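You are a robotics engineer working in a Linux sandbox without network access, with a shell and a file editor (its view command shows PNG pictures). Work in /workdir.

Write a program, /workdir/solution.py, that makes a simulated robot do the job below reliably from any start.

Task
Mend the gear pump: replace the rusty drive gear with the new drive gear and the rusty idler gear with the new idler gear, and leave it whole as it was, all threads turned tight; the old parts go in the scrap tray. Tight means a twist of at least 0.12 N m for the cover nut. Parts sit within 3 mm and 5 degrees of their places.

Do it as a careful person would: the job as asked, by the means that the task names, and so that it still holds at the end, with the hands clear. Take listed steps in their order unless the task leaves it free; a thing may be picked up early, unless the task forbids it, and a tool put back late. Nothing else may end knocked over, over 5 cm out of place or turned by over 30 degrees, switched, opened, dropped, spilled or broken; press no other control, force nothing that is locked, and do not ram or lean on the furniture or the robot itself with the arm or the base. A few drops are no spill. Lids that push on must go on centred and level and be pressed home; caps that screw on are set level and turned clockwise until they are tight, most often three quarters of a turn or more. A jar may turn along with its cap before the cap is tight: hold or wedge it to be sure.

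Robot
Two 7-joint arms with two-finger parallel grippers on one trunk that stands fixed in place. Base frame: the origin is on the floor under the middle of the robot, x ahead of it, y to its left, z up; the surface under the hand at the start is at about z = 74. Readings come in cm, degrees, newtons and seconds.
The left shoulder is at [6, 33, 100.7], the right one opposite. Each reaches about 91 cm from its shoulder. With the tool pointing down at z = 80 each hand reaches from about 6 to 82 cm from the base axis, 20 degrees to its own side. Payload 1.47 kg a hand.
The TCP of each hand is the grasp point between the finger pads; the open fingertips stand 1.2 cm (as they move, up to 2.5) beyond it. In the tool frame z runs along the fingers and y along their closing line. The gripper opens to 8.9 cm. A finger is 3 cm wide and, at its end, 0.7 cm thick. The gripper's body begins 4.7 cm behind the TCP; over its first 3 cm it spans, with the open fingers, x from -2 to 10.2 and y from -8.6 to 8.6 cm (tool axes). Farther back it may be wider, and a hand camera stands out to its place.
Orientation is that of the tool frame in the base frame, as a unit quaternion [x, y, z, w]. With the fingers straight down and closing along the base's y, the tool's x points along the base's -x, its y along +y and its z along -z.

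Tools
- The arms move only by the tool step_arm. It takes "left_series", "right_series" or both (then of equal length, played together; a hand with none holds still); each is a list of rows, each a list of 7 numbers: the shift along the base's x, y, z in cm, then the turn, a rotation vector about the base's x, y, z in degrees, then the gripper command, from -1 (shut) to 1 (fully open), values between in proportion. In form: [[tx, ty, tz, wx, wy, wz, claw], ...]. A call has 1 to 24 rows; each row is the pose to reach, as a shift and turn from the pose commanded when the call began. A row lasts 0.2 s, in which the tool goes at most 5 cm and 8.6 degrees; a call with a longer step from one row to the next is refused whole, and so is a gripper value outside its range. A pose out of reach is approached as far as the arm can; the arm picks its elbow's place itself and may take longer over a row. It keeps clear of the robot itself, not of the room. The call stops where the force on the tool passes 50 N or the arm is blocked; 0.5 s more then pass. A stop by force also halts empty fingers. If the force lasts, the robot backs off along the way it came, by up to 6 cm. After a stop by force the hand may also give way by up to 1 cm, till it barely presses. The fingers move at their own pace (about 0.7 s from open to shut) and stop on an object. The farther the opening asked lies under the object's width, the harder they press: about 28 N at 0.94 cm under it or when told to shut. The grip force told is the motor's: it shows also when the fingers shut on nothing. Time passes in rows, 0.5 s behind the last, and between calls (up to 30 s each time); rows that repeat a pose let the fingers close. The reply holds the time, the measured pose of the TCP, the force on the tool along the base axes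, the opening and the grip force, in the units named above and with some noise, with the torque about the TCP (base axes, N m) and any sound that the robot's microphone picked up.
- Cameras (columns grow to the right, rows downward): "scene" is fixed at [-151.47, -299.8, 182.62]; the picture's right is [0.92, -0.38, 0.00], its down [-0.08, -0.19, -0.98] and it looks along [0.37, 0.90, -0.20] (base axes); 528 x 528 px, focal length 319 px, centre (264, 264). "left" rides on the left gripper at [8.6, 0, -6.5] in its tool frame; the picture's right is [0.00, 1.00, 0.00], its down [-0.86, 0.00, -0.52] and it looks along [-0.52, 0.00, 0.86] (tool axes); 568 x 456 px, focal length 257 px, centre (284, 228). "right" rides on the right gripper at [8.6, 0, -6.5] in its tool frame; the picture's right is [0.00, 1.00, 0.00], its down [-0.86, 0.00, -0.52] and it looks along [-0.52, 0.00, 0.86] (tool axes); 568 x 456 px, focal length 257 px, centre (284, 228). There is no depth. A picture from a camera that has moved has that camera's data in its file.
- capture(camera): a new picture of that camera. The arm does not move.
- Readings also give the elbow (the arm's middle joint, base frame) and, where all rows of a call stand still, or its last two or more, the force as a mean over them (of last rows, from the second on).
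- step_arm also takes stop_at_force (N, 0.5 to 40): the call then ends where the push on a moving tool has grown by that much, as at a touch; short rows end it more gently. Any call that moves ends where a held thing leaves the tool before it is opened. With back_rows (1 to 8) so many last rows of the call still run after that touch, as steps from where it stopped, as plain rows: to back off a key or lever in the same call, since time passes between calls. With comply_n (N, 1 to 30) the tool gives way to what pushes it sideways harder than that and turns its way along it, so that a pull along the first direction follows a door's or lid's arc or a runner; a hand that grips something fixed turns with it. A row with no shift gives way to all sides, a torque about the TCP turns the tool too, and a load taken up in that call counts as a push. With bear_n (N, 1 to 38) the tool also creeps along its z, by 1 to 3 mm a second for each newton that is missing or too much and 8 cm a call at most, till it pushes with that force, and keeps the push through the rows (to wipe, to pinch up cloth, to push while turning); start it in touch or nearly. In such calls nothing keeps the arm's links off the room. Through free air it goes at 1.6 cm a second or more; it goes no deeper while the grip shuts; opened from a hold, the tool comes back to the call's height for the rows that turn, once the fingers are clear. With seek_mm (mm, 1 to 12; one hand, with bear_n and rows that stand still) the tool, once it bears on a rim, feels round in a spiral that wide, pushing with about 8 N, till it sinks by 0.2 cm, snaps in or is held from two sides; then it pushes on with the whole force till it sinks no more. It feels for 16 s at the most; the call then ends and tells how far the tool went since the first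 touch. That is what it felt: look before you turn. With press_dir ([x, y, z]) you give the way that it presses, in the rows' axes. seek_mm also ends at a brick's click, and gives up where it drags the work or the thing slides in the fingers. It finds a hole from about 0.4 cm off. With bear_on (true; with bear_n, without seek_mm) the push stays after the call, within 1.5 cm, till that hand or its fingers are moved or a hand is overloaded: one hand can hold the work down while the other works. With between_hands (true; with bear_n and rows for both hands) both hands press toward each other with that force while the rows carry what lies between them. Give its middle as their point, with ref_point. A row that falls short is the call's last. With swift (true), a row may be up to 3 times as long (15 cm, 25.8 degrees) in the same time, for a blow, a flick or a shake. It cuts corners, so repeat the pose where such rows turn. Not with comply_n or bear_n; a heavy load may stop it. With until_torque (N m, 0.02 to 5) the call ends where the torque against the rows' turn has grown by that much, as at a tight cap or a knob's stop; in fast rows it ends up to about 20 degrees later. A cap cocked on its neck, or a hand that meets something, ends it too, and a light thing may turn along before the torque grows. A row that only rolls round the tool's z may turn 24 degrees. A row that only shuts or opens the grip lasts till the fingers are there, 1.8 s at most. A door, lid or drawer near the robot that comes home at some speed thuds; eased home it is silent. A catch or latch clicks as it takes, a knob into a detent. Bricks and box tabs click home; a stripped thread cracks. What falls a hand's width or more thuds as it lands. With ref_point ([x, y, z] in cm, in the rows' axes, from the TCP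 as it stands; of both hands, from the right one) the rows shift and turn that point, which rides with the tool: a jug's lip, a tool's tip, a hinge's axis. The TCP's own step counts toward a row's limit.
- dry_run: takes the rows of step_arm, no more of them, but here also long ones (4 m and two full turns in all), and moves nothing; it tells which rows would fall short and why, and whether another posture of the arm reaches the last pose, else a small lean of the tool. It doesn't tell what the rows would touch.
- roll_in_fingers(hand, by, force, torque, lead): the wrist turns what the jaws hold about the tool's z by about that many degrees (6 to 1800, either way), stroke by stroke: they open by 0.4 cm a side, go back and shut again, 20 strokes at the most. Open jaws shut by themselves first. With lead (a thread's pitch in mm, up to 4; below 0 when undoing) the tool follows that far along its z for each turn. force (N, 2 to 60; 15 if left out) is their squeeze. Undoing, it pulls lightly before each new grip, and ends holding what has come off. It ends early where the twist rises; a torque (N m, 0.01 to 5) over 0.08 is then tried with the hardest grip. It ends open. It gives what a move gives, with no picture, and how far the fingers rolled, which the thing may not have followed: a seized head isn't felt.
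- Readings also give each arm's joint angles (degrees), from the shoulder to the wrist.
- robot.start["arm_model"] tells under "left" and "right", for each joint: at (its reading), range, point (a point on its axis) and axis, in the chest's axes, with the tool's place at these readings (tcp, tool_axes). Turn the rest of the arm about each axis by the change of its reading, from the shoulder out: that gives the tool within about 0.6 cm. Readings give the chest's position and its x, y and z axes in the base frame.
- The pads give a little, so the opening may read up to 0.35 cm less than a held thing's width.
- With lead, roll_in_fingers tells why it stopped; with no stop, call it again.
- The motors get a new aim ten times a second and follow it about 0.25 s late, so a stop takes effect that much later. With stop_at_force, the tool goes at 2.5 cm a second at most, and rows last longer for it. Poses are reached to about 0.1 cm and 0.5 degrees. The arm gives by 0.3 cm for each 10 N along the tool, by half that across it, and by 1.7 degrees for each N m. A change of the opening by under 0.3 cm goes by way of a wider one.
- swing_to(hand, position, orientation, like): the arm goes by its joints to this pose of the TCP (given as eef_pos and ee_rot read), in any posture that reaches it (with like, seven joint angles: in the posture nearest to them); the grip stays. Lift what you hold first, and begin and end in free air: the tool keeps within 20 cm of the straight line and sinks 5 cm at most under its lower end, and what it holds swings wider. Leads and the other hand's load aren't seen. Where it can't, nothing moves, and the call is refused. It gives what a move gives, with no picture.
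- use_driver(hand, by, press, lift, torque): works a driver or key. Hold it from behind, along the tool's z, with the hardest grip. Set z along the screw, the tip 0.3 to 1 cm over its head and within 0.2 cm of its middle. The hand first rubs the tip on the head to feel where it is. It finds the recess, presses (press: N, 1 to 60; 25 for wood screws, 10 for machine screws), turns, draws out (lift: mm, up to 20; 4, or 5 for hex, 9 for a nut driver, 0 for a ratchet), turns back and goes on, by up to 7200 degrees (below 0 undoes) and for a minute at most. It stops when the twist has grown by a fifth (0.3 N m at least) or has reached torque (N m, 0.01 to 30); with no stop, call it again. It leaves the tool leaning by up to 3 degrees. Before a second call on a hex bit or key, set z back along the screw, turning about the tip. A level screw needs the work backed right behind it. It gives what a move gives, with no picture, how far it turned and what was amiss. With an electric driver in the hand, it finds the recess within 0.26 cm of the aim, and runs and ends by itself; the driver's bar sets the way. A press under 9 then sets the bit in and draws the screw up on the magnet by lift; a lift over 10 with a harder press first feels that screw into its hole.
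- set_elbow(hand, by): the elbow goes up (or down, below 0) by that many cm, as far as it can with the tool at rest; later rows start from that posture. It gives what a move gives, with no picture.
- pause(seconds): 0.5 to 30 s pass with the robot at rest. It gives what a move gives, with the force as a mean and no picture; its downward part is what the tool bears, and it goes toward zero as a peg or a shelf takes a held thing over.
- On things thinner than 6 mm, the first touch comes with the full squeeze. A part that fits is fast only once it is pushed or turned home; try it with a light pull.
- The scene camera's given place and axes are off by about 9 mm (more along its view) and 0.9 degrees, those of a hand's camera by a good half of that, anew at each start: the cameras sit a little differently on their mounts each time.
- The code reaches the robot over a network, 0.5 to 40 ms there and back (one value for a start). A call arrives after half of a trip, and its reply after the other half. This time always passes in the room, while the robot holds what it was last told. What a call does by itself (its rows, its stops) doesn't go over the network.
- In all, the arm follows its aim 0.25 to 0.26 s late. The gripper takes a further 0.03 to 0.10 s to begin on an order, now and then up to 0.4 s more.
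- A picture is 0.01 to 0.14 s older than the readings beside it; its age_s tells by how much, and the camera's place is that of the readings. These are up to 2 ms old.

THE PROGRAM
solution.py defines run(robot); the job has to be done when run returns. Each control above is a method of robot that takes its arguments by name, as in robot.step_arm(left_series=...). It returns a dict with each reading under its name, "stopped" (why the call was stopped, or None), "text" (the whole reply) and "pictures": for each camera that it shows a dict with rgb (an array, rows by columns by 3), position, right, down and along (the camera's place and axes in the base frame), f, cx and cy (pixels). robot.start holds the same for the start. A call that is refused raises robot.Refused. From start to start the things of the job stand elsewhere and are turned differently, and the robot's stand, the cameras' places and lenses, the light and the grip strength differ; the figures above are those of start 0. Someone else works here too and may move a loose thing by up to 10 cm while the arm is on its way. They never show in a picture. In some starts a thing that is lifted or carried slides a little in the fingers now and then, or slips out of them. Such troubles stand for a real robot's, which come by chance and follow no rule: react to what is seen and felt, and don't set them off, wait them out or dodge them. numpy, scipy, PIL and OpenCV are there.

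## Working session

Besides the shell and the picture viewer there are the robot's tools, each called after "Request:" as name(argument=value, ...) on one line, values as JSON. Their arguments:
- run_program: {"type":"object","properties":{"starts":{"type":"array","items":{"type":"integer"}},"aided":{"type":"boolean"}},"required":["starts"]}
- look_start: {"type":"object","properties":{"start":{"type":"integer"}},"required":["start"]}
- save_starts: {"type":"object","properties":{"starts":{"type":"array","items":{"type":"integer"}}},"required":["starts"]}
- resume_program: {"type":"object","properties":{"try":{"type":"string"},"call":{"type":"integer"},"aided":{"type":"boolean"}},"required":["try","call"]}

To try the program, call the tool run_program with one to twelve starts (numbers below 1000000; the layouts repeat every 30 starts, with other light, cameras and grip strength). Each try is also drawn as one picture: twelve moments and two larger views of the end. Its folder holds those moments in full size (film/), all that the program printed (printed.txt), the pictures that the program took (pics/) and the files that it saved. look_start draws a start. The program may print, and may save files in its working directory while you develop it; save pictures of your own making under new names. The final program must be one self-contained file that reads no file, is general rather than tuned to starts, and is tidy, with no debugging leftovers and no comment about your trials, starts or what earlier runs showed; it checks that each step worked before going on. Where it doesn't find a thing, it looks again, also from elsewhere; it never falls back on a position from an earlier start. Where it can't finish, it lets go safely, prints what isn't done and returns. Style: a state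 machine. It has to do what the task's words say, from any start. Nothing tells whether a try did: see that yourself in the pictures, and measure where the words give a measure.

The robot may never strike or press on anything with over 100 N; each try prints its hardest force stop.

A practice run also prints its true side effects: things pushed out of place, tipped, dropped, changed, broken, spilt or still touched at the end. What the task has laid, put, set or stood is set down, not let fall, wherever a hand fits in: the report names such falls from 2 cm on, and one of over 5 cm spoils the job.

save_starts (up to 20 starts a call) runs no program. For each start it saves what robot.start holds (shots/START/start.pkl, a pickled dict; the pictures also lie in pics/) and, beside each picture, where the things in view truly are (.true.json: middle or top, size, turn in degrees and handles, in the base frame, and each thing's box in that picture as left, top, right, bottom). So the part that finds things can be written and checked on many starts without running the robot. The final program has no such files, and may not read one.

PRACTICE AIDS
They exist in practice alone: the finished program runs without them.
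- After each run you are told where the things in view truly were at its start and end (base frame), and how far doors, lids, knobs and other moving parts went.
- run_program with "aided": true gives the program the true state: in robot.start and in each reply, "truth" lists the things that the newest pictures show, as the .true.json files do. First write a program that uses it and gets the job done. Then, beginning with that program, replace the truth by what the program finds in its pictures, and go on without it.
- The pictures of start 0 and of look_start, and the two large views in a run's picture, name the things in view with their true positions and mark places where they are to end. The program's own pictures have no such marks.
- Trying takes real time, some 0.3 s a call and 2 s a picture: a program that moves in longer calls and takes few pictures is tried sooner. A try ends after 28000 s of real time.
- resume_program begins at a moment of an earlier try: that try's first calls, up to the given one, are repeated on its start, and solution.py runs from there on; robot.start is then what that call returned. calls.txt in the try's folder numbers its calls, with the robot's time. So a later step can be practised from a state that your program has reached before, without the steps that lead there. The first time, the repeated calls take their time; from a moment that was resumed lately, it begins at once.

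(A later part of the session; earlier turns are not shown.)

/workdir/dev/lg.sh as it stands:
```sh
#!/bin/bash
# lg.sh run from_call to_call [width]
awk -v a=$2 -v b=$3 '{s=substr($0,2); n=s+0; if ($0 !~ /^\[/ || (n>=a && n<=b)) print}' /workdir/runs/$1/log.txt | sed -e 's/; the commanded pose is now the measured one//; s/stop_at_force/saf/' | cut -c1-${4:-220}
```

Request:
run_program(starts=[140,141,142,143,144,145,146,147])

```text
start 140: the program ran to its end; ended at 743 s after 405 calls; force stops 0; side effects: none; picture: runs/040_start140/film.png
truly, at the start (base frame, cm): new drive gear middle [43.3, 16.2, 78.7], turned -108.0 degrees; new idler gear middle [68.9, -5.3, 77.4], turned 41.0 degrees; wear plate middle [56.0, 18.5, 80.9], turned -90.0 degrees; pump cover middle [56.0, 18.5, 82.4], turned -90.0 degrees; cover nut middle [56.0, 24.3, 83.7], turned -90.0 degrees; cover nut middle [56.0, 12.7, 83.7], turned -90.0 degrees; rusty drive gear middle [56.0, 20.3, 80.3], turned -90.0 degrees; scrap top [45.0, -7.5, 74.4], turned -90.0 degrees; scrap tray middle [45.0, -7.5, 75.7], turned -90.0 degrees
truly, at the end (base frame, cm): new drive gear middle [56.0, 20.3, 80.3], turned -89.0 degrees; wear plate middle [56.0, 18.5, 80.9], turned -90.0 degrees; pump cover middle [56.0, 18.6, 82.4], turned -90.0 degrees; cover nut middle [56.0, 24.3, 83.7], turned 13.0 degrees; cover nut middle [56.0, 12.7, 83.7], turned -45.0 degrees; rusty drive gear middle [44.8, -9.8, 76.5], turned -146.0 degrees; rusty idler gear middle [48.1, -3.7, 76.4], turned -158.0 degrees; scrap top [45.0, -7.5, 74.4], turned -90.0 degrees; turning holder middle [49.3, -78.2, 78.3], turned -90.0 degrees; boring holder middle [58.8, -78.2, 78.2], turned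 -90.0 degrees
t599.8 In pick_up: the fingers shut to 0.0 cm on the cover nut, not to 1.7
t743.0 The pump is mended.

start 141: the program ran to its end; ended at 835 s after 496 calls; force stops 0; side effects: none; picture: runs/040_start141/film.png
truly, at the start (base frame, cm): new drive gear middle [63.7, 8.2, 78.7], turned 17.0 degrees; new idler gear middle [63.8, -8.7, 77.4], turned -112.0 degrees; wear plate middle [51.0, 8.5, 80.9], turned -90.0 degrees; pump cover middle [51.0, 8.5, 82.4], turned -90.0 degrees; cover nut middle [51.0, 14.3, 83.7], turned -90.0 degrees; cover nut middle [51.0, 2.7, 83.7], turned -90.0 degrees; rusty drive gear middle [51.0, 10.3, 80.3], turned -90.0 degrees; scrap top [40.0, -17.5, 74.4], turned -90.0 degrees; scrap tray middle [40.0, -17.5, 75.7], turned -90.0 degrees
truly, at the end (base frame, cm): new drive gear middle [51.0, 10.3, 80.3], turned 1.0 degrees; wear plate middle [51.0, 8.5, 80.9], turned -90.0 degrees; pump cover middle [51.0, 8.5, 82.4], turned -90.0 degrees; cover nut middle [51.0, 14.3, 83.7], turned 16.0 degrees; cover nut middle [51.0, 2.7, 83.7], turned -75.0 degrees; rusty drive gear middle [39.3, -19.3, 76.5], turned 118.0 degrees; rusty idler gear middle [41.8, -15.1, 76.4], turned -128.0 degrees; scrap top [40.0, -17.5, 74.4], turned -90.0 degrees; scrap tray middle [40.0, -17.5, 75.7], turned -90.0 degrees
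t264.9 In set_aside: the cover nut slipped out of the fingers
t305.0 In drag: the cover nut was out of the fingers' reach, and has been dragged
t332.3 In pick_up: the fingers shut to 1.0 cm on the cover nut, not to 1.9
t362.8 In drag: the cover nut was out of the fingers' reach, and has been dragged
t430.4 In set_aside: the pump cover slipped out of the fingers
t834.5 The pump is mended.

start 142: the program ran to its end; ended at 844 s after 463 calls; force stops 0; side effects: none; picture: runs/040_start142/film.png
truly, at the start (base frame, cm): new drive gear middle [40.9, -8.7, 78.7], turned -14.0 degrees; new idler gear middle [49.0, -24.8, 76.5], turned -97.0 degrees; wear plate middle [51.0, -1.5, 80.9], turned -90.0 degrees; pump cover middle [51.0, -1.5, 82.4], turned -90.0 degrees; cover nut middle [51.0, 4.3, 83.7], turned -90.0 degrees; cover nut middle [51.0, -7.3, 83.7], turned -90.0 degrees; rusty drive gear middle [51.0, 0.3, 80.3], turned -90.0 degrees; scrap top [39.2, -27.4, 74.4], turned -88.0 degrees; scrap tray middle [39.2, -27.4, 75.7], turned -88.0 degrees
truly, at the end (base frame, cm): new drive gear middle [51.0, 0.3, 80.3], turned 5.0 degrees; wear plate middle [51.0, -1.5, 80.9], turned -90.0 degrees; pump cover middle [51.1, -1.5, 82.4], turned -90.0 degrees; cover nut middle [51.0, 4.3, 83.7], turned 42.0 degrees; cover nut middle [51.0, -7.3, 83.7], turned 44.0 degrees; rusty drive gear middle [40.1, -29.2, 76.5], turned 140.0 degrees; rusty idler gear middle [39.7, -23.3, 76.4], turned 4.0 degrees; scrap top [39.2, -27.5, 74.4], turned -88.0 degrees; scrap tray middle [39.2, -27.5, 75.7], turned -88.0 degrees
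t411.8 In mount: the new drive gear slipped out of the fingers
t843.8 The pump is mended.

start 143: the program ran to its end; ended at 774 s after 419 calls; force stops 0; side effects: none; picture: runs/040_start143/film.png
truly, at the start (base frame, cm): new drive gear middle [71.0, -7.9, 78.7], turned -13.0 degrees; new idler gear middle [68.4, -20.9, 76.4], turned 156.0 degrees; wear plate middle [51.0, 8.5, 80.9], turned -90.0 degrees; pump cover middle [51.0, 8.5, 82.4], turned -90.0 degrees; cover nut middle [51.0, 14.3, 83.7], turned -90.0 degrees; cover nut middle [51.0, 2.7, 83.7], turned -90.0 degrees; rusty drive gear middle [51.0, 10.3, 80.3], turned -90.0 degrees; scrap top [40.0, -17.5, 74.4], turned -90.0 degrees; scrap tray middle [40.0, -17.5, 75.7], turned -90.0 degrees
truly, at the end (base frame, cm): new drive gear middle [51.0, 10.4, 80.3], turned 4.0 degrees; wear plate middle [51.0, 8.5, 80.9], turned -90.0 degrees; pump cover middle [51.0, 8.6, 82.4], turned -90.0 degrees; cover nut middle [51.0, 14.3, 83.7], turned -14.0 degrees; cover nut middle [51.0, 2.7, 83.7], turned 44.0 degrees; rusty drive gear middle [40.5, -19.2, 76.5], turned 59.0 degrees; rusty idler gear middle [40.9, -13.2, 76.4], turned 32.0 degrees; scrap top [40.0, -17.5, 74.4], turned -90.0 degrees; scrap tray middle [40.0, -17.5, 75.7], turned -90.0 degrees
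t773.7 The pump is mended.

start 144: the program ran to its end; ended at 802 s after 477 calls; force stops 0; side effects: none; picture: runs/040_start144/film.png
truly, at the start (base frame, cm): new drive gear middle [61.7, -6.6, 78.7], turned 144.0 degrees; new idler gear middle [39.3, 1.5, 77.4], turned 78.0 degrees; wear plate middle [51.0, 3.5, 80.9], turned -90.0 degrees; pump cover middle [51.0, 3.5, 82.4], turned -90.0 degrees; cover nut middle [51.0, 9.3, 83.7], turned -90.0 degrees; cover nut middle [51.0, -2.3, 83.7], turned -90.0 degrees; rusty drive gear middle [51.0, 5.3, 80.3], turned -90.0 degrees; scrap top [40.0, -22.5, 74.4], turned -90.0 degrees; scrap tray middle [40.0, -22.5, 75.7], turned -90.0 degrees; leaflet middle [81.1, 5.7, 87.3], turned -81.0 degrees
truly, at the end (base frame, cm): new drive gear middle [51.0, 5.3, 80.3], turned 149.0 degrees; wear plate middle [51.0, 3.6, 80.9], turned 90.0 degrees; pump cover middle [51.0, 3.5, 82.4], turned -90.0 degrees; cover nut middle [51.0, 9.3, 83.7], turned 14.0 degrees; cover nut middle [51.0, -2.3, 83.7], turned 3.0 degrees; rusty drive gear middle [39.3, -24.3, 76.5], turned 118.0 degrees; rusty idler gear middle [41.4, -19.3, 76.5], turned -151.0 degrees; scrap top [40.0, -22.5, 74.4], turned -90.0 degrees; scrap tray middle [40.0, -22.5, 75.7], turned -90.0 degrees
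t440.2 In mount: the wear plate slipped out of the fingers
t464.3 In mount: the wear plate slipped out of the fingers
t500.3 In mount: the wear plate slipped out of the fingers
t680.4 In pick_up: the cover nut is not where it was
t801.7 The pump is mended.

start 145: the program ran to its end; ended at 937 s after 529 calls; force stops 0; side effects: none; picture: runs/040_start145/film.png
truly, at the start (base frame, cm): new drive gear middle [50.6, -25.3, 78.7], turned 6.0 degrees; new idler gear middle [62.0, 5.9, 77.4], turned 10.0 degrees; wear plate middle [51.0, 3.5, 80.9], turned -90.0 degrees; pump cover middle [51.0, 3.5, 82.4], turned -90.0 degrees; cover nut middle [51.0, 9.3, 83.7], turned -90.0 degrees; cover nut middle [51.0, -2.3, 83.7], turned -90.0 degrees; rusty drive gear middle [51.0, 5.3, 80.3], turned -90.0 degrees; scrap top [40.0, -22.5, 74.4], turned -90.0 degrees; scrap tray middle [40.0, -22.5, 75.7], turned -90.0 degrees
truly, at the end (base frame, cm): new drive gear middle [51.0, 5.3, 80.3], turned 29.0 degrees; wear plate middle [51.0, 3.5, 80.9], turned -90.0 degrees; pump cover middle [51.0, 3.6, 82.4], turned -90.0 degrees; cover nut middle [51.0, 9.3, 83.7], turned -17.0 degrees; cover nut middle [51.0, -2.3, 83.7], turned 16.0 degrees; rusty drive gear middle [41.1, -20.3, 76.5], turned 119.0 degrees; rusty idler gear middle [41.0, -28.8, 76.4], turned -71.0 degrees; scrap top [40.0, -22.5, 74.4], turned -90.0 degrees; scrap tray middle [40.0, -22.5, 75.7], turned -90.0 degrees
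t381.7 In scrap: the rusty drive gear did not come to rest where it should
t495.2 In mount: no hand has a clear way there
t495.2 In mount: no hand has a clear way there
t532.7 In mount: no hand has a clear way there
t532.7 In mount: no hand has a clear way there
t820.4 In mount: the cover nut does not go home
t937.2 The pump is mended.

start 146: the program ran to its end; ended at 714 s after 387 calls; force stops 0; side effects: none; picture: runs/040_start146/film.png
truly, at the start (base frame, cm): new drive gear middle [71.5, 10.3, 78.7], turned -144.0 degrees; new idler gear middle [57.6, -13.3, 77.4], turned -122.0 degrees; wear plate middle [56.0, 8.5, 80.9], turned -90.0 degrees; pump cover middle [56.0, 8.5, 82.4], turned -90.0 degrees; cover nut middle [56.0, 14.3, 83.7], turned -90.0 degrees; cover nut middle [56.0, 2.7, 83.7], turned -90.0 degrees; rusty drive gear middle [56.0, 10.3, 80.3], turned -90.0 degrees; scrap top [45.0, -17.5, 74.4], turned -90.0 degrees; scrap tray middle [45.0, -17.5, 75.7], turned -90.0 degrees
truly, at the end (base frame, cm): new drive gear middle [56.0, 10.3, 80.3], turned -148.0 degrees; wear plate middle [56.0, 8.5, 80.9], turned -90.0 degrees; pump cover middle [56.0, 8.5, 82.4], turned -90.0 degrees; cover nut middle [56.0, 14.3, 83.7], turned 15.0 degrees; cover nut middle [56.0, 2.7, 83.7], turned 42.0 degrees; rusty drive gear middle [43.5, -20.1, 76.5], turned -153.0 degrees; rusty idler gear middle [45.3, -13.3, 76.4], turned -103.0 degrees; scrap top [45.0, -17.5, 74.4], turned -90.0 degrees; scrap tray middle [45.0, -17.5, 75.7], turned -90.0 degrees
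t278.7 In set_aside: the cover nut slipped out of the fingers
t713.8 The pump is mended.

start 147: the program ran to its end; ended at 886 s after 538 calls; force stops 0; side effects: none; picture: runs/040_start147/film.png
truly, at the start (base frame, cm): new drive gear middle [74.8, -1.1, 78.7], turned 127.0 degrees; new idler gear middle [73.8, 16.7, 77.4], turned 47.0 degrees; wear plate middle [61.0, 8.5, 80.9], turned -90.0 degrees; pump cover middle [61.0, 8.5, 82.4], turned -90.0 degrees; cover nut middle [61.0, 14.3, 83.7], turned -90.0 degrees; cover nut middle [61.0, 2.7, 83.7], turned -90.0 degrees; rusty drive gear middle [61.0, 10.3, 80.3], turned -90.0 degrees; scrap top [50.0, -17.5, 74.4], turned -90.0 degrees; scrap tray middle [50.0, -17.5, 75.7], turned -90.0 degrees
truly, at the end (base frame, cm): new drive gear middle [61.0, 10.3, 80.3], turned 120.0 degrees; wear plate middle [61.0, 8.5, 80.9], turned -90.0 degrees; pump cover middle [61.0, 8.5, 82.4], turned -90.0 degrees; cover nut middle [61.0, 14.3, 83.7], turned 13.0 degrees; cover nut middle [61.0, 2.7, 83.7], turned -31.0 degrees; rusty drive gear middle [50.4, -19.4, 76.5], turned 60.0 degrees; rusty idler gear middle [50.6, -13.5, 76.4], turned 3.0 degrees; scrap top [50.0, -17.5, 74.4], turned -90.0 degrees; scrap tray middle [50.0, -17.5, 75.7], turned -90.0 degrees
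t400.9 In mount: the new drive gear slipped out of the fingers
t435.8 In pick_up: the fingers shut to 0.0 cm on the new drive gear, not to 1.4
t620.0 In mount: the cover nut slipped out of the fingers
t653.5 In mount: the cover nut slipped out of the fingers
t886.1 The pump is mended.
```

```bash
cd /workdir/dev; ./lg.sh 040_start144 0 2000 250 | grep -v dry | grep -B12 -A200 "t 440.2.*slipped" | grep -v "LOOK" | head -95 | cut -c1-220
```

```text
[238 t 426.1 r 600]   REFIT new idler gear seated score 0.62 change [ 0.01  0.01 -0.06] [-0.   0.   0.7] mid [51.    1.76 79.09] y16.2 t0.0 TRUE  0.5s
[238 t 426.1 r 600] STATE pick_up wear plate rss 371
[240 t 429.4 r 602]    step_ l n11  [60.57 38.02 82.01] F [0.5, -0.7, -1.2] T [0.01, 0.0, 0.05] op 8.92 0.1 j [2, 26, -8, 109, 5, 46, -39] 
[240 t 429.4 r 602]   GRIP left width 5.6 mounts True lean in part 0 twist,lean -35.0 0.0 gaps 0.5
[242 t 430.5 r 604]   REFIT wear plate  score 0.52 change [ 0.02 -0.03 -0.01] [-0.  -0.  -0.7] mid [60.55 38.02 74.53] y59.2 t0.1 TRUE  0.1s
[243 t 431.9 r 605]    step_ l n1  [60.63 37.98 80.93] F [-0.5, 0.0, 0.1] T [0.03, -0.01, 0.03] op 7.07 0.1 j [2, 27, -7, 109, 5, 45, -40] 
[244 t 434.4 r 608]    step_ l n10 {'saf': 6} [60.58 38.03 76.44] F [0.7, -0.2, -0.2] T [0.02, 0.01, 0.02] op 7.07 0.1 j [1, 32, -7, 110, 6, 39, -40] 
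[245 t 435.5 r 609]    step_ l n2  [60.58 38.02 76.43] F [-0.12, 0.25, 0.11] T [-0.09, -0.04, 0.01] op 5.6 28.1 j [1, 32, -7, 110, 6, 39, -40] 
[246 t 436.6 r 611]    step_ l n2 {'saf': 15} [60.5  38.08 77.38] F [0.3, 0.4, -3.6] T [-0.02, 0.0, 0.0] op 5.6 27.6 j [1, 30, -7, 110, 6, 40, -40] 
[246 t 436.6 r 611] STATE mount wear plate rss 375
[248 t 439.2 r 615]    step_ l n11  [52.77 10.23 90.11] F [-2.0, -4.7, -0.6] T [0.42, -0.21, 0.02] op 0.0 20.0 j [17, 13, 10, 112, -2, 55, -52] stopped in row 11 (left hand): the held thing left the tool
[249 t 440.2 r 616] PRINT In mount: the wear plate slipped out of the fingers
[249 t 440.2 r 616] STATE recover wear plate rss 375
[250 t 441.6 r 617]    step_ l n2  [53.12 11.   90.11] F [0.23, -0.08, 0.01] T [0.02, 0.02, 0.0] op 3.2 0.1 j [16, 13, 9, 112, -2, 55, -51] 
[250 t 441.6 r 617] STATE hunt wear plate rss 375
[252 t 442.8 r 618]    step_ l n3  [55.83 20.9  91.25] F [-0.2, 0.2, 0.2] T [0.01, 0.0, 0.01] op 8.84 0.0 j [11, 11, 3, 112, 0, 57, -45] 
[256 t 445.8 r 622]    step_ l n7  [55.74 20.8  91.14] F [1.2, -0.2, -0.3] T [-0.01, -0.01, 0.01] op 8.84 0.1 j [20, 11, -6, 113, 2, 56, 74] 
[260 t 449.6 r 626]    step_ l n11  [52.44 21.51 90.72] F [-0.5, -0.1, -0.4] T [0.0, -0.01, 0.02] op 8.84 0.0 j [10, -3, 4, 136, 0, 32, -105] 
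[262 t 450.6 r 631]   FIND_FLAT [57.5  12.18 74.63] [-4.4 12.4 38.9] 0.65 TRUE  1.9s
[262 t 450.6 r 631]   COLOUR_FITS wear plate True 0.0s
[262 t 450.6 r 631]   EXAMINE [55.76 20.8  74.15] 4.0 True [('wear plate', 'loose')]
[262 t 450.6 r 631] STATE pick_up wear plate rss 375
[264 t 455.4 r 634]    step_ l n9  [58.6  11.47 82.18] F [-0.4, 0.8, 0.5] T [-0.01, 0.03, 0.01] op 8.84 0.1 j [19, 33, 0, 95, 13, 60, -40] 
[264 t 455.4 r 634]   GRIP left width 5.6 mounts True lean in part 0 twist,lean -29.0 13.0 gaps 0.08
[266 t 456.4 r 636]   REFIT wear plate  score 0.56 change [-0.07  0.07 -0.  ] [-0.   0.  -0.1] mid [57.5  12.31 75.02] y38.9 t12.9 TRUE  0.1s
[267 t 457.3 r 637]    step_ l n1  [58.6  11.61 81.31] F [-0.7, 0.0, 0.5] T [0.01, -0.02, 0.02] op 7.06 0.0 j [18, 34, 0, 95, 13, 58, -40] 
[268 t 459.8 r 639]    step_ l n10 {'saf': 6} [58.67 11.63 76.89] F [-0.1, -0.3, 0.2] T [-0.01, 0.03, 0.05] op 7.06 0.0 j [18, 38, 0, 96, 13, 54, -41] 
[269 t 461.1 r 641]    step_ l n2  [58.68 11.63 76.9 ] F [0.01, -0.26, 0.0] T [-0.01, -0.02, -0.04] op 5.58 27.3 j [18, 38, 0, 96, 13, 54, -41] 
[270 t 462.1 r 642]    step_ l n2 {'saf': 15} [58.68 11.59 77.81] F [0.8, -0.8, -2.9] T [-0.02, -0.05, 0.0] op 5.58 28.1 j [18, 37, 0, 96, 13, 55, -41] 
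[270 t 462.1 r 642] STATE mount wear plate rss 375
[272 t 463.3 r 644]    step_ l n8  [58.97 11.69 88.34] F [1.2, -0.2, 3.1] T [0.04, -0.04, 0.0] op 0.0 22.0 j [17, 28, 1, 92, 12, 66, -38] stopped in row 4 (left hand): the held thing left the tool
[273 t 464.3 r 645] PRINT In mount: the wear plate slipped out of the fingers
[273 t 464.3 r 645] STATE recover wear plate rss 375
[274 t 465.5 r 647]    step_ l n2  [58.73 11.69 87.81] F [0.06, 0.08, -0.15] T [-0.04, -0.06, 0.03] op 3.23 0.0 j [18, 29, 1, 92, 11, 66, -38] 
[275 t 466.2 r 647]    step_ l n1  [58.81 11.66 90.52] F [0.0, 0.3, 0.1] T [0.01, 0.0, -0.04] op 3.23 0.1 j [17, 27, 1, 90, 11, 70, -37] 
[275 t 466.2 r 647] STATE hunt wear plate rss 375
[277 t 467.5 r 649]    step_ l n3  [57.48 12.21 91.18] F [-0.6, -0.8, 0.5] T [0.01, -0.03, -0.02] op 8.88 0.0 j [21, 19, 1, 102, 0, 59, -45] 
[281 t 470.7 r 653]    step_ l n8  [57.5  12.18 91.11] F [-0.3, 0.1, -1.3] T [0.01, 0.01, -0.03] op 8.88 0.0 j [37, 20, -17, 102, 6, 59, 101] 
[285 t 475.7 r 657]    step_ l n13  [54.38 13.32 90.53] F [0.3, -0.4, -1.5] T [0.01, -0.02, -0.03] op 8.88 0.0 j [15, 5, 7, 127, -1, 33, -134] 
[287 t 476.7 r 662]   FIND_FLAT [57.16 11.79 74.71] [-2.6 13.9 23.9] 0.61 TRUE  2.1s
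[287 t 476.7 r 663]   REFIT wear plate seated score 0.38 change [ 0.   -0.03 -0.73] [ 0.1 -0.  -1.1] mid [51.    3.52 80.32] y-1.1 t0.1 TRUE  1.2s
[287 t 476.7 r 670]   FIND_COCKED [50.83  3.43 80.51] [-0.7 14.9 -1. ] 0.28 TRUE  7.1s
[287 t 476.7 r 670]   COLOUR_FITS wear plate True 0.0s
[287 t 476.7 r 670]   EXAMINE [57.46 12.22 74.15] 4.0 True [('wear plate', 'loose')]
[287 t 476.7 r 670] STATE pick_up wear plate rss 375
[289 t 490.5 r 680]    step_ l n10  [57.74 11.99 82.72] F [0.1, 0.3, -0.3] T [-0.01, -0.02, 0.01] op 8.88 0.1 j [21, 34, -2, 93, 11, 64, -53] 
[289 t 490.5 r 680]   GRIP left width 5.6 mounts True lean in part 0 twist,lean -44.0 14.0 gaps 0.12
[291 t 491.5 r 682]   REFIT wear plate  score 0.55 change [-0.06  0.06 -0.01] [-0. -0. -0.] mid [57.19 11.89 75.09] y24.0 t14.0 TRUE  0.1s
[292 t 492.9 r 683]    step_ l n1  [57.66 12.08 81.76] F [0.4, -0.3, -0.4] T [0.03, 0.01, 0.0] op 7.09 0.0 j [20, 34, -2, 94, 12, 63, -54] 
[293 t 495.4 r 685]    step_ l n10 {'saf': 6} [57.71 12.08 77.31] F [0.3, -0.2, 0.9] T [-0.01, -0.01, -0.01] op 7.09 0.1 j [20, 38, -2, 94, 12, 58, -55] 
[294 t 496.6 r 686]    step_ l n2  [57.71 12.08 77.32] F [0.01, -0.12, -0.01] T [-0.01, -0.02, 0.0] op 5.6 27.9 j [20, 38, -2, 94, 12, 58, -55] 
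[295 t 497.5 r 688]    step_ l n2 {'saf': 15} [57.74 12.04 78.37] F [0.1, 0.9, -2.5] T [0.03, -0.03, -0.01] op 5.6 28.2 j [20, 37, -2, 94, 12, 59, -54] 
[295 t 497.5 r 688] STATE mount wear plate rss 375
[297 t 499.3 r 690]    step_ l n7  [54.69  7.56 91.24] F [-1.8, -2.8, 0.7] T [0.29, -0.09, 0.02] op 0.0 20.8 j [24, 21, 2, 98, 6, 66, -54] stopped in row 7 (left hand): the held thing left the tool
[298 t 500.3 r 691] PRINT In mount: the wear plate slipped out of the fingers
[298 t 500.3 r 691] STATE recover wear plate rss 375
[299 t 501.8 r 692]    step_ l n2  [54.95  8.03 91.14] F [-0.03, 0.09, 0.32] T [-0.01, -0.03, 0.04] op 3.18 0.0 j [24, 22, 1, 98, 6, 66, -54] 
[299 t 501.8 r 692] STATE hunt wear plate rss 375
[301 t 503.1 r 694]    step_ l n3  [54.02 13.25 90.74] F [-0.4, 0.4, -0.2] T [0.03, 0.01, 0.01] op 8.9 0.1 j [24, 4, -2, 127, 1, 34, -46] 
[305 t 506.1 r 698]    step_ l n7  [53.99 13.21 90.72] F [0.6, 0.2, 0.8] T [0.01, -0.01, 0.0] op 8.9 0.1 j [28, 4, -6, 127, 1, 33, 74] 
[309 t 508.9 r 701]    step_ l n6  [57.03 12.   91.1 ] F [0.6, -0.2, 1.0] T [0.02, 0.0, -0.02] op 8.9 0.1 j [23, 18, -1, 103, 0, 59, 14] 
[311 t 510.0 r 704]   FIND_FLAT [64.4   3.74 74.09] [ 0. -0. 70.] 0.72 TRUE  1.7s
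[311 t 510.0 r 705]   REFIT wear plate seated score 0.50 change [-0.03 -0.05 -0.85] [ 0.2 -0.2 -0.3] mid [50.96  3.5  80.19] y-0.2 t0.3 TRUE  1.1s
[311 t 510.0 r 712]   FIND_COCKED [51.17  3.67 80.34] [ 4.2 -9.8 -1.8] 0.33 TRUE  6.1s
[311 t 510.0 r 712]   COLOUR_FITS wear plate True 0.0s
[311 t 510.0 r 712]   EXAMINE [57.07 11.87 74.15] 4.0 True [('wear plate', 'loose')]
[311 t 510.0 r 712] STATE pick_up wear plate rss 375
[313 t 521.9 r 721]    step_ l n10  [ 42.07  48.09 104.99] F [-0.1, -0.8, 0.1] T [0.04, 0.0, -0.04] op 8.9 0.0 j [3, -19, -22, 121, -7, 77, 6] 
[315 t 527.4 r 725]    step_ r n24  [64.43  3.75 85.26] F [0.2, 0.4, -0.1] T [0.0, -0.03, 0.01] op 8.85 0.2 j [27, 54, 10, 56, -9, 71, -124] 
[316 t 528.8 r 726]    step_ r n1  [64.46  3.65 82.  ] F [-0.2, -0.1, -0.3] T [0.0, -0.01, 0.02] op 8.85 0.1 j [26, 55, 10, 59, -9, 66, -124] 
[316 t 528.8 r 726]   GRIP right width 5.6 mounts True lean in part 0 twist,lean 128.0 0.0 gaps 0.45
[318 t 529.9 r 728]   REFIT wear plate  score 0.44 change [-0.   -0.15 -0.01] [-0.   0.  -0.6] mid [64.4   3.59 74.49] y69.4 t0.0 TRUE  0.1s
[319 t 532.0 r 729]    step_ r n1  [64.5   3.56 80.96] F [0.0, -0.2, -0.4] T [0.05, -0.03, -0.01] op 7.09 0.0 j [28, 55, 7, 60, -7, 65, -125] 
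[320 t 534.5 r 731]    step_ r n10 {'saf': 6} [64.42  3.67 76.39] F [0.4, 0.1, 0.2] T [-0.02, 0.02, -0.01] op 7.09 0.0 j [28, 59, 7, 61, -7, 60, -124] 
[321 t 535.8 r 733]    step_ r n2  [64.42  3.67 76.39] F [-0.17, 0.11, 0.28] T [0.02, 0.04, 0.0] op 5.58 27.7 j [28, 59, 7, 61, -7, 60, -124] 
[322 t 536.9 r 735]    step_ r n2 {'saf': 15} [64.38  3.71 77.39] F [-0.3, 0.1, -3.8] T [-0.03, 0.03, 0.01] op 5.58 28.3 j [28, 58, 8, 61, -7, 61, -124] 
[322 t 536.9 r 735] STATE mount wear plate rss 375
[324 t 539.2 r 739]    step_ r n9  [50.81  3.51 89.9 ] F [0.2, -0.2, -2.9] T [-0.05, -0.01, 0.0] op 5.58 27.5 j [41, 24, -2, 96, 1, 60, -51] 
[326 t 540.2 r 742]   REFIT wear plate held score 0.61 change [-0.06 -0.04  0.09] [ 0.   0.2 -0.1] mid [50.75  3.49 87.83] y0.3 t0.1 TRUE  0.0s
[326 t 540.2 r 742]   PLACE [50.99  3.55 80.65] tilt 0 twist,lean 51.0 0.0 cam 0.0
[327 t 541.7 r 744]    step_ r n4 {'saf': 5} [50.97  3.65 88.34] F [-0.5, 0.1, -3.7] T [-0.01, 0.04, -0.02] op 5.58 27.7 j [41, 26, -2, 97, 1, 58, -52] 
[328 t 543.3 r 747]    step_ r n21 {'saf': 4} [51.03  3.63 87.28] F [-0.3, -1.3, -2.3] T [0.01, 0.0, 0.03] op 5.58 28.4 j [41, 26, -2, 97, 1, 56, -52] stopped in row 5 (right hand): FORCE; lies on the row's line, as far 
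[329 t 548.8 r 757]    step_ r n2 {'bear_n': 6, 'seek_mm': 4, 'press_dir': [0, 0, -1]} [51.    3.53 82.93] F [-0.08, -0.85, -1.76] T [-0.05, 0.09, 0.04] op 5.58 27.6 j [40, 30, -2, 100, 1, 50, -51] stopped in row 2 (righ
[329 t 548.8 r 757]    TEXT time: 548.8 | left_eef_pos: [42.1, 48.05, 104.94] | left_ee_rot: [0.981, 0.194, 0.001, 0.001] | left_contact_force: [-0.3, -0.2, 0.3] | left_mean force: [-0.03, 0.06, -0.05] | left_wrist_torqu
[330 t 550.0 r 759]    step_ r n2  [51.02  3.54 82.94] F [-0.19, -0.06, -0.34] T [-0.03, 0.01, -0.01] op 7.09 0.1 j [40, 30, -2, 100, 1, 50, -51] 
[331 t 550.9 r 760]    step_ r n2  [51.    3.54 89.62] F [-0.6, 0.0, -0.8] T [0.0, -0.02, 0.0] op 7.09 0.0 j [40, 25, -1, 96, 0, 60, -51] 
[333 t 551.9 r 762]   REFIT wear plate seated score 0.65 change [-0.04 -0.02 -0.18] [ 0.1  0.  -0.4] mid [50.95  3.53 80.87] y-0.4 t0.1 TRUE  0.5s
[333 t 551.9 r 762] STATE pick_up pump cover rss 375
[335 t 556.4 r 765]    step_ r n17  [ 42.07 -48.12 105.  ] F [-0.1, -0.9, 0.0] T [0.03, -0.01, -0.02] op 8.87 0.1 j [7, -19, -25, 121, -8, 77, 8] 
[337 t 559.1 r 767]    step_ l n10  [56.01 29.06 81.81] F [-0.3, 0.4, -0.3] T [0.01, 0.0, 0.0] op 8.9 0.1 j [16, 18, -12, 120, 5, 42, -30] 
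[337 t 559.1 r 767]   GRIP left width 5.6 mounts True lean in part 0 twist,lean -26.0 0.0 gaps 0.48
[339 t 560.1 r 769]   REFIT pump cover  score 0.43 change [ 0.06  0.01 -0.01] [ 0.  -0.  -0.5] mid [56.07 29.01 74.94] y59.3 t0.3 TRUE  0.1s
[340 t 561.5 r 770]    step_ l n1  [56.06 29.08 80.89] F [-0.5, 0.5, 0.3] T [0.01, -0.04, 0.03] op 7.09 0.0 j [16, 20, -11, 120, 6, 40, -30] 
[341 t 564.0 r 772]    step_ l n10 {'saf': 6} [56.1  29.12 76.24] F [-0.4, -0.5, 0.6] T [-0.05, 0.01, -0.02] op 7.09 0.0 j [14, 25, -10, 121, 7, 34, -32] 
[342 t 565.1 r 773]    step_ l n2  [56.11 29.11 76.25] F [-0.15, -0.26, 0.8] T [0.05, 0.03, 0.0] op 5.61 27.9 j [14, 25, -10, 121, 7, 34, -32] 
```

```bash
cd /workdir/dev; ./lg.sh 040_start145 0 2000 250 | grep -B25 -A60 "t 495.2.*no hand" | grep -v "LOOK" | head -100 | cut -c1-230; echo ......; ./lg.sh 040_start145 0 2000 250 | grep -v dry | grep -B20 -A22 "does not go home" | grep -v "LOOK\|TEXT" | cut -c1-230
```

```text
[268 t 453.1 r 645]   REFIT new drive gear held score 0.42 change [-0.02 -0.01 -0.  ] [ 0.2 -0.3  0.3] mid [51.31  5.15 91.9 ] y29.9 t0.5 TRUE  0.1s
[268 t 453.1 r 645]   PLACE [50.98  5.35 79.51] tilt 0 twist,lean 31.0 15.0 cam 0.3
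[269 t 458.1 r 651]    step_ l n17 {'saf': 5} [50.59  5.35 87.1 ] F [0.1, -0.3, -2.2] T [0.0, 0.01, -0.01] op 1.37 20.9 j [37, 10, -3, 126, -14, 32, 45] 
[270 t 459.6 r 653]    step_ l n16 {'saf': 4} [50.61  5.36 86.45] F [0.2, -0.6, -2.0] T [-0.02, -0.01, -0.04] op 1.37 20.9 j [36, 11, -3, 126, -15, 31, 45] stopped in row 4 (left hand): FORCE; lies on the row's line, as far along 
[271 t 478.6 r 679]    step_ l n2 {'bear_n': 8, 'seek_mm': 4, 'press_dir': [0, 0, -1]} [50.4   5.34 83.69] F [-0.68, 0.19, 4.64] T [0.05, -0.05, 0.02] op 1.36 20.7 j [38, 13, -5, 129, -20, 24, 51] 
[271 t 478.6 r 679]    TEXT time: 478.6 | left_eef_pos: [50.4, 5.34, 83.69] | left_ee_rot: [0.988, 0.003, 0.152, 0.004] | left_contact_force: [0.9, -1.3, 5.1] | left_mean force: [-0.68, 0.19, 4.64] | left_wrist_torque: [0.05, -0.0
[272 t 480.5 r 682]    step_ l n2  [50.39  5.39 83.69] F [0.1, -0.07, -0.11] T [-0.01, 0.04, -0.02] op 2.91 0.0 j [38, 13, -5, 129, -20, 24, 51] 
[273 t 481.4 r 683]    step_ l n2  [50.13  5.51 89.77] F [0.3, -0.1, -1.0] T [0.01, 0.0, 0.01] op 2.91 0.1 j [37, 6, -3, 127, -16, 34, 47] 
[275 t 482.5 r 685]   REFIT new drive gear seated score 0.66 change [-0.01  0.04  0.02] [-0.1 -0.1  4.3] mid [50.97  5.39 80.39] y34.4 t0.1 TRUE  0.4s
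[275 t 482.5 r 685] STATE pick_up new idler gear rss 385
[277 t 484.8 r 687]    step_ l n4  [62.07  6.14 87.27] F [0.2, 0.6, -0.7] T [0.01, 0.02, -0.01] op 8.92 0.1 j [28, 34, -3, 85, 2, 61, 35] 
[277 t 484.8 r 687]   GRIP left width 1.4 mounts True lean in part 0 twist,lean 36.0 0.0 gaps 0.33
[279 t 485.8 r 689]   REFIT new idler gear  score 0.61 change [ 0.   -0.01 -0.  ] [ 0. -0.  0.] mid [61.97  5.93 77.4 ] y10.5 t0.0 TRUE  0.1s
[280 t 486.9 r 690]    step_ l n1  [61.95  5.92 86.26] F [0.2, 0.4, -1.0] T [0.0, 0.01, -0.02] op 2.86 0.0 j [28, 35, -3, 85, 2, 60, 35] 
[281 t 489.4 r 693]    step_ l n10 {'saf': 6} [62.13  5.87 81.58] F [0.0, -0.4, 0.4] T [0.01, 0.01, -0.02] op 2.86 0.1 j [28, 39, -2, 87, 2, 54, 35] 
[282 t 490.7 r 694]    step_ l n2  [62.16  5.85 81.63] F [0.2, 0.04, 0.04] T [-0.03, -0.05, 0.02] op 1.4 21.1 j [28, 39, -2, 87, 2, 54, 35] 
[283 t 491.7 r 695]    step_ l n2 {'saf': 15} [62.13  5.86 82.57] F [-0.4, 0.7, -2.2] T [-0.02, 0.02, 0.03] op 1.4 21.1 j [28, 38, -2, 86, 2, 55, 35] 
[283 t 491.7 r 695] STATE mount new idler gear rss 385
[285 t 494.2 r 698]    step_ l n9  [51.35  1.76 94.71] F [0.0, 0.9, -0.7] T [0.01, -0.01, -0.03] op 1.4 20.8 j [22, 17, 14, 100, -4, 64, -42] 
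[287 t 495.2 r 701]   REFIT new idler gear held score 0.36 change [-0.17 -0.05 -0.38] [ 0.1  0.3 -0.2] mid [51.32  1.81 90.65] y-78.7 t0.4 TRUE  0.1s
[287 t 495.2 r 701]   SLID
[287 t 495.2 r 701] PRINT In mount: no hand has a clear way there
[287 t 495.2 r 701] STATE recover new idler gear rss 385
[287 t 495.2 r 701] STATE mount new idler gear rss 385
[287 t 495.2 r 701] PRINT In mount: no hand has a clear way there
[287 t 495.2 r 701] STATE recover new idler gear rss 385
[287 t 495.2 r 701] STATE set_aside new idler gear rss 385
[289 t 497.6 r 704]    step_ l n6  [44.42 25.52 94.37] F [0.3, -0.5, -1.9] T [0.06, -0.03, -0.01] op 1.4 21.1 j [8, -13, 3, 135, 1, 59, -50] 
[291 t 498.6 r 706]   REFIT new idler gear held score 0.43 change [-0.02 -0.01  0.03] [0.2 0.2 0.3] mid [44.39 25.62 90.34] y-60.0 t0.3 TRUE  0.1s
[291 t 498.6 r 706]   PLACE [44.   26.   77.81] tilt 0 twist,lean -49.0 0.0 cam -0.0
[292 t 504.3 r 712]    step_ l n24 {'saf': 5} [44.23 25.65 82.51] F [0.0, -0.2, -2.3] T [0.0, -0.05, 0.0] op 1.4 20.7 j [8, -1, 3, 144, 0, 37, -49] 
[293 t 506.0 r 715]    step_ l n16 {'saf': 3} [44.24 25.57 81.63] F [0.0, 0.4, -2.5] T [0.03, 0.01, 0.0] op 1.4 20.7 j [8, 0, 3, 144, 0, 36, -49] stopped in row 6 (left hand): FORCE; lies on the row's line, as far along as the too
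[294 t 507.1 r 716]    step_ l n2  [44.25 25.57 81.64] F [-0.19, 0.06, -0.46] T [-0.01, 0.01, 0.01] op 2.93 0.1 j [8, 0, 3, 144, 0, 36, -49] 
[295 t 508.1 r 717]    step_ l n2  [44.18 25.75 88.5 ] F [0.5, -0.1, -0.6] T [0.01, -0.02, -0.03] op 2.9 0.0 j [8, -9, 3, 141, 1, 48, -50] 
[295 t 508.1 r 717] STATE hunt new idler gear rss 385
[297 t 509.3 r 718]    step_ l n3  [44.21 25.91 90.99] F [-0.1, 0.7, -0.1] T [-0.02, -0.02, 0.0] op 8.9 0.0 j [10, -11, 1, 139, 0, 52, -75] 
[301 t 512.3 r 721]    step_ l n7  [44.26 25.86 91.03] F [0.0, -0.1, -0.1] T [0.01, 0.02, 0.02] op 8.9 0.1 j [-1, -11, 12, 139, 3, 53, 43] 
[305 t 515.0 r 725]    step_ l n5  [44.22 25.85 90.99] F [-1.1, -0.6, 0.5] T [0.01, -0.01, 0.02] op 8.9 0.0 j [-10, -12, 20, 139, 5, 53, 131] 
[307 t 516.0 r 729]   FIND_GEAR idler [44.12 25.75 77.9 ] axis [-0. -0.  1.] 0.57 TRUE  2.7s
[307 t 516.0 r 729]   COLOUR_FITS rusty idler gear False 0.2s
[307 t 516.0 r 730]   COLOUR_FITS new idler gear True 0.2s
[307 t 516.0 r 730]   EXAMINE [44.09 25.89 74.01] 4.0 True [('new idler gear', 'loose')]
[307 t 516.0 r 730] STATE pick_up new idler gear rss 385
[309 t 520.8 r 733]    step_ l n4  [44.3  25.4  87.02] F [1.0, 0.1, 0.3] T [0.0, -0.01, -0.03] op 8.9 0.0 j [-6, -7, 18, 142, 3, 45, 99] 
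[309 t 520.8 r 733]   GRIP left width 1.4 mounts True lean in part 0 twist,lean 101.0 0.0 gaps 0.33
[311 t 521.9 r 735]   REFIT new idler gear  score 0.60 change [-0.01  0.04 -0.  ] [ 0.   0.  -0.1] mid [44.11 25.78 77.4 ] y0.0 t0.0 TRUE  0.1s
[312 t 523.3 r 736]    step_ l n1  [44.43 25.5  86.04] F [-0.3, -0.4, -0.1] T [-0.02, 0.01, -0.01] op 2.84 0.0 j [-7, -6, 18, 142, 2, 44, 100] 
[313 t 525.8 r 739]    step_ l n10 {'saf': 6} [44.33 25.79 81.57] F [-0.1, 0.4, -0.2] T [-0.05, 0.01, -0.01] op 2.84 0.1 j [-7, 1, 18, 144, 0, 35, 101] 
[314 t 526.9 r 740]    step_ l n2  [44.3  25.8  81.59] F [-0.4, 0.01, 0.28] T [-0.02, 0.03, -0.03] op 1.38 20.9 j [-7, 1, 18, 144, 0, 35, 101] 
[315 t 527.9 r 741]    step_ l n2 {'saf': 15} [44.36 25.81 82.71] F [0.5, 0.1, -2.2] T [-0.01, -0.03, 0.0] op 1.38 20.8 j [-7, -1, 18, 144, 0, 37, 101] 
[315 t 527.9 r 741] STATE mount new idler gear rss 385
[317 t 531.7 r 747]    step_ l n16  [51.39  1.68 95.1 ] F [0.5, -0.8, -2.5] T [0.01, 0.01, 0.02] op 1.38 20.9 j [11, 18, 26, 99, -8, 65, -39] 
[319 t 532.7 r 750]   REFIT new idler gear held score 0.38 change [-0.22 -0.06 -0.37] [0.2 0.2 0.1] mid [51.32  1.65 91.06] y-168.8 t0.4 TRUE  0.1s
[319 t 532.7 r 750]   SLID
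[319 t 532.7 r 750] PRINT In mount: no hand has a clear way there
[319 t 532.7 r 750] STATE recover new idler gear rss 385
[319 t 532.7 r 750] STATE mount new idler gear rss 385
[319 t 532.7 r 750] PRINT In mount: no hand has a clear way there
[319 t 532.7 r 750] STATE recover new idler gear rss 385
[319 t 532.7 r 750] STATE set_aside new idler gear rss 385
[321 t 535.1 r 753]    step_ l n6  [44.1  25.85 94.68] F [-0.2, 0.3, -2.0] T [0.05, -0.02, 0.04] op 1.38 20.7 j [-4, -15, 14, 135, 4, 59, -53] 
[323 t 536.1 r 756]   REFIT new idler gear held score 0.44 change [-0.03 -0.01  0.04] [0.2 0.1 0.2] mid [44.14 25.82 90.67] y-150.1 t0.1 TRUE  0.1s
[323 t 536.1 r 756]   PLACE [44.   26.   77.81] tilt 0 twist,lean -49.0 0.0 cam -0.0
[324 t 541.8 r 763]    step_ l n24 {'saf': 5} [44.12 25.71 82.71] F [0.1, 1.1, -1.5] T [-0.02, 0.01, 0.0] op 1.38 20.8 j [-4, -1, 14, 144, 1, 37, -50] 
[325 t 543.5 r 765]    step_ l n16 {'saf': 3} [44.11 25.73 81.6 ] F [-0.1, 0.4, -2.2] T [0.01, 0.0, 0.02] op 1.38 21.2 j [-4, 0, 14, 145, 0, 35, -49] stopped in row 6 (left hand): FORCE; lies on the row's line, as far along as the
[326 t 544.7 r 766]    step_ l n2  [44.12 25.73 81.61] F [0.01, 0.19, -0.37] T [0.02, 0.04, -0.03] op 2.91 0.1 j [-4, 0, 14, 145, 0, 35, -49] 
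[327 t 545.6 r 767]    step_ l n2  [44.27 25.73 88.45] F [0.4, -0.6, -0.4] T [0.0, 0.0, 0.02] op 2.91 0.2 j [-3, -9, 14, 141, 3, 48, -52] 
[327 t 545.6 r 767] STATE hunt new idler gear rss 385
[329 t 546.8 r 768]    step_ l n3  [44.28 25.94 90.92] F [0.2, 0.6, -0.5] T [0.0, -0.04, -0.01] op 8.85 0.0 j [-1, -11, 11, 139, 3, 52, -77] 
[333 t 550.5 r 772]    step_ l n10  [44.13 25.98 91.04] F [0.0, 0.9, -0.2] T [0.01, 0.0, 0.0] op 8.85 0.1 j [-24, -14, 33, 139, 9, 53, 128] 
[337 t 553.5 r 775]    step_ l n7  [44.14 25.87 91.06] F [-0.5, -0.1, 1.5] T [-0.01, 0.0, 0.0] op 8.85 0.0 j [-8, -12, 18, 139, 5, 53, 11] 
[339 t 554.5 r 780]   FIND_GEAR idler [44.06 25.85 77.89] axis [-0. -0.  1.] 0.56 TRUE  2.8s
[339 t 554.5 r 780]   COLOUR_FITS rusty idler gear False 0.2s
[339 t 554.5 r 780]   COLOUR_FITS new idler gear True 0.2s
[339 t 554.5 r 780]   EXAMINE [44.01 25.96 74.01] 4.0 True [('new idler gear', 'loose')]
......
[469 t 773.8 r1102]    step_ l n1  [51.08 -2.25 90.03] F [0.3, 0.1, 0.2] T [-0.01, -0.01, -0.02] op 1.68 20.6 j [25, 24, 15, 97, -6, 61, 42] 
[471 t 774.8 r1105]   REFIT cover nut held score 0.75 change [-0.02 -0.    0.03] [-0.   0.3  0. ] mid [51.2  -2.19 87.96] y-179.8 t0.4 TRUE  0.0s
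[471 t 774.8 r1105]   PLACE [51.   -2.25 82.91] tilt 0 twist,lean 38.0 1.0 cam -0.0
[472 t 776.5 r1107]    step_ l n5 {'saf': 5} [51.19 -2.26 87.58] F [-0.8, 0.6, -0.5] T [0.0, -0.05, -0.04] op 1.68 21.6 j [25, 26, 15, 98, -7, 58, 43] 
[473 t 777.9 r1110]    step_ l n7 {'saf': 4} [51.05 -2.32 87.13] F [-0.8, -0.7, -0.9] T [0.05, 0.02, -0.03] op 1.68 20.3 j [25, 26, 15, 99, -7, 57, 43] stopped in row 4 (left hand): FORCE; lies on the row's line, as far along as t
[474 t 786.9 r1125]    step_ l n2 {'bear_n': 8, 'seek_mm': 4, 'press_dir': [0, 0, -1]} [50.84 -2.24 86.75] F [-0.83, 0.54, 7.17] T [-0.03, 0.02, 0.04] op 1.68 21.1 j [25, 25, 15, 101, -7, 54, 44] stopped in row 2 (left hand): it s
[475 t 788.1 r1127]    step_ l n5 {'saf': 4} [50.84 -2.25 86.75] F [-0.9, 1.0, 1.0] T [0.0, 0.0, 0.01] op 1.68 21.1 j [25, 25, 15, 101, -7, 54, 44] stopped in row 3 (left hand): FORCE; lies on the row's line, as far along as the t
[476 t 794.5 r1137]    step_ l n2 {'bear_n': 8, 'seek_mm': 4, 'press_dir': [0, 0, -1]} [50.8  -2.21 86.75] F [-0.64, 1.28, 7.21] T [-0.03, 0.01, 0.02] op 1.68 20.7 j [25, 24, 15, 103, -8, 52, 44] stopped in row 2 (left hand): it s
[477 t 795.6 r1139]    step_ l n5 {'saf': 4} [50.8  -2.22 86.75] F [0.4, 0.8, 0.7] T [0.0, -0.05, 0.01] op 1.68 20.7 j [25, 24, 15, 103, -8, 52, 44] stopped in row 3 (left hand): FORCE; lies on the row's line, as far along as the 
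[478 t 803.6 r1153]    step_ l n2 {'bear_n': 8, 'seek_mm': 4, 'press_dir': [0, 0, -1]} [50.92 -2.23 86.75] F [0.11, 1.43, 7.55] T [-0.01, 0.04, -0.02] op 1.68 21.3 j [25, 25, 15, 102, -7, 53, 43] stopped in row 2 (left hand): it s
[479 t 804.6 r1154]    step_ l n5 {'saf': 4} [50.92 -2.25 86.75] F [0.1, 0.1, 0.7] T [0.0, 0.0, 0.02] op 1.68 20.6 j [25, 25, 15, 102, -7, 53, 43] stopped in row 2 (left hand): FORCE; lies on the row's line, as far along as the to
[480 t 811.3 r1166]    step_ l n2 {'bear_n': 8, 'seek_mm': 4, 'press_dir': [0, 0, -1]} [50.8  -2.23 86.74] F [-1.74, 0.82, 7.19] T [0.01, -0.02, 0.0] op 1.68 20.6 j [26, 24, 14, 104, -8, 51, 44] stopped in row 2 (left hand): it sa
[481 t 812.4 r1167]    step_ l n5 {'saf': 4} [50.8  -2.25 86.74] F [0.0, 0.0, -0.1] T [0.0, -0.03, -0.01] op 1.68 20.5 j [26, 24, 14, 104, -8, 51, 44] stopped in row 2 (left hand): FORCE; lies on the row's line, as far along as th
[482 t 820.4 r1181]    step_ l n2 {'bear_n': 8, 'seek_mm': 4, 'press_dir': [0, 0, -1]} [50.88 -2.24 86.74] F [0.26, 1.04, 7.75] T [0.0, 0.0, -0.01] op 1.68 20.9 j [26, 24, 14, 103, -7, 52, 43] stopped in row 2 (left hand): it sank
[482 t 820.4 r1181] PRINT In mount: the cover nut does not go home
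[482 t 820.4 r1181] STATE recover cover nut rss 385
[483 t 822.3 r1184]    step_ l n7 {'saf': 15} [50.79 -2.38 90.1 ] F [0.2, 0.9, -0.6] T [0.0, -0.03, 0.02] op 1.68 21.0 j [25, 22, 15, 101, -6, 56, 43] 
[483 t 822.3 r1184] STATE mount cover nut rss 385
[485 t 823.1 r1185]    step_ l n1  [51.01 -2.27 90.14] F [0.6, 0.6, -0.1] T [-0.01, 0.0, -0.02] op 1.68 21.2 j [25, 24, 15, 97, -6, 61, 42] 
[487 t 824.1 r1188]   REFIT cover nut held score 0.76 change [-0.04 -0.    0.01] [ 0.  -0.2 -0. ] mid [51.12 -2.24 88.06] y-179.7 t0.3 TRUE  0.0s
[487 t 824.1 r1188]   PLACE [51.   -2.25 82.91] tilt 0 twist,lean 38.0 1.0 cam -0.0
[488 t 825.9 r1190]    step_ l n5 {'saf': 5} [51.1  -2.25 87.7 ] F [-0.2, -0.8, -0.2] T [0.02, 0.01, 0.01] op 1.68 21.3 j [26, 26, 14, 98, -6, 57, 42] 
[489 t 827.5 r1191]    step_ l n8 {'saf': 4} [51.   -2.3  87.06] F [-3.3, 1.0, -1.3] T [-0.01, 0.04, -0.01] op 1.68 20.9 j [26, 26, 14, 99, -6, 57, 42] stopped in row 5 (left hand): FORCE; lies on the row's line, as far along as t
[490 t 836.7 r1202]    step_ l n2 {'bear_n': 8, 'seek_mm': 4, 'press_dir': [0, 0, -1]} [50.84 -2.24 86.74] F [-0.73, 0.46, 7.28] T [0.01, 0.0, 0.02] op 1.68 21.0 j [26, 25, 14, 102, -7, 53, 43] stopped in row 2 (left hand): it san
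[491 t 837.8 r1203]    step_ l n5 {'saf': 4} [50.86 -2.26 86.74] F [-0.6, 0.2, 0.2] T [0.0, -0.01, 0.01] op 1.68 20.7 j [26, 25, 14, 102, -7, 53, 43] stopped in row 3 (left hand): FORCE; lies on the row's line, as far along as the
[492 t 844.5 r1211]    step_ l n2 {'bear_n': 8, 'seek_mm': 4, 'press_dir': [0, 0, -1]} [50.8  -2.21 86.74] F [-1.06, 1.15, 7.36] T [-0.04, 0.02, 0.0] op 1.68 20.9 j [26, 24, 14, 104, -7, 51, 44] stopped in row 2 (left hand): it sa
[493 t 845.6 r1212]    step_ l n5 {'saf': 4} [50.8  -2.21 86.74] F [-0.9, 0.2, 0.0] T [0.02, -0.05, -0.02] op 1.68 21.3 j [26, 24, 14, 104, -7, 51, 44] stopped in row 3 (left hand): FORCE; lies on the row's line, as far along as t
[494 t 852.8 r1220]    step_ l n2 {'bear_n': 8, 'seek_mm': 4, 'press_dir': [0, 0, -1]} [50.78 -2.17 86.72] F [-0.36, -0.33, 7.47] T [0.0, 0.02, 0.02] op 1.68 21.1 j [26, 23, 14, 106, -7, 48, 44] stopped in row 2 (left hand): it sa
[495 t 854.5 r1222]    step_ l n6 {'saf': 4} [50.8  -2.19 87.64] F [0.1, 0.3, -0.1] T [-0.01, -0.01, -0.02] op 1.68 21.7 j [26, 22, 14, 105, -7, 50, 44] 
[496 t 856.3 r1224]    step_ l n8 {'saf': 4} [50.76 -2.22 86.71] F [0.8, -0.4, 0.0] T [0.07, 0.02, 0.01] op 1.71 20.9 j [26, 23, 14, 106, -8, 48, 44] stopped in row 6 (left hand): FORCE; lies on the row's line, as far along as the
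[497 t 857.4 r1225]    step_ l n6 {'saf': 4} [50.76 -2.22 86.71] F [0.8, -0.4, -0.9] T [0.03, -0.01, 0.02] op 1.71 20.8 j [26, 23, 14, 106, -8, 48, 44] stopped in row 3 (left hand): FORCE; lies on the row's line, as far along as t
[498 t 858.5 r1226]    step_ l n2  [50.76 -2.21 86.7 ] F [0.06, -0.09, -0.15] T [0.0, -0.02, -0.01] op 3.23 0.1 j [26, 23, 14, 106, -8, 48, 44] 
[498 t 858.5 r1226] STATE tighten cover nut rss 385
```

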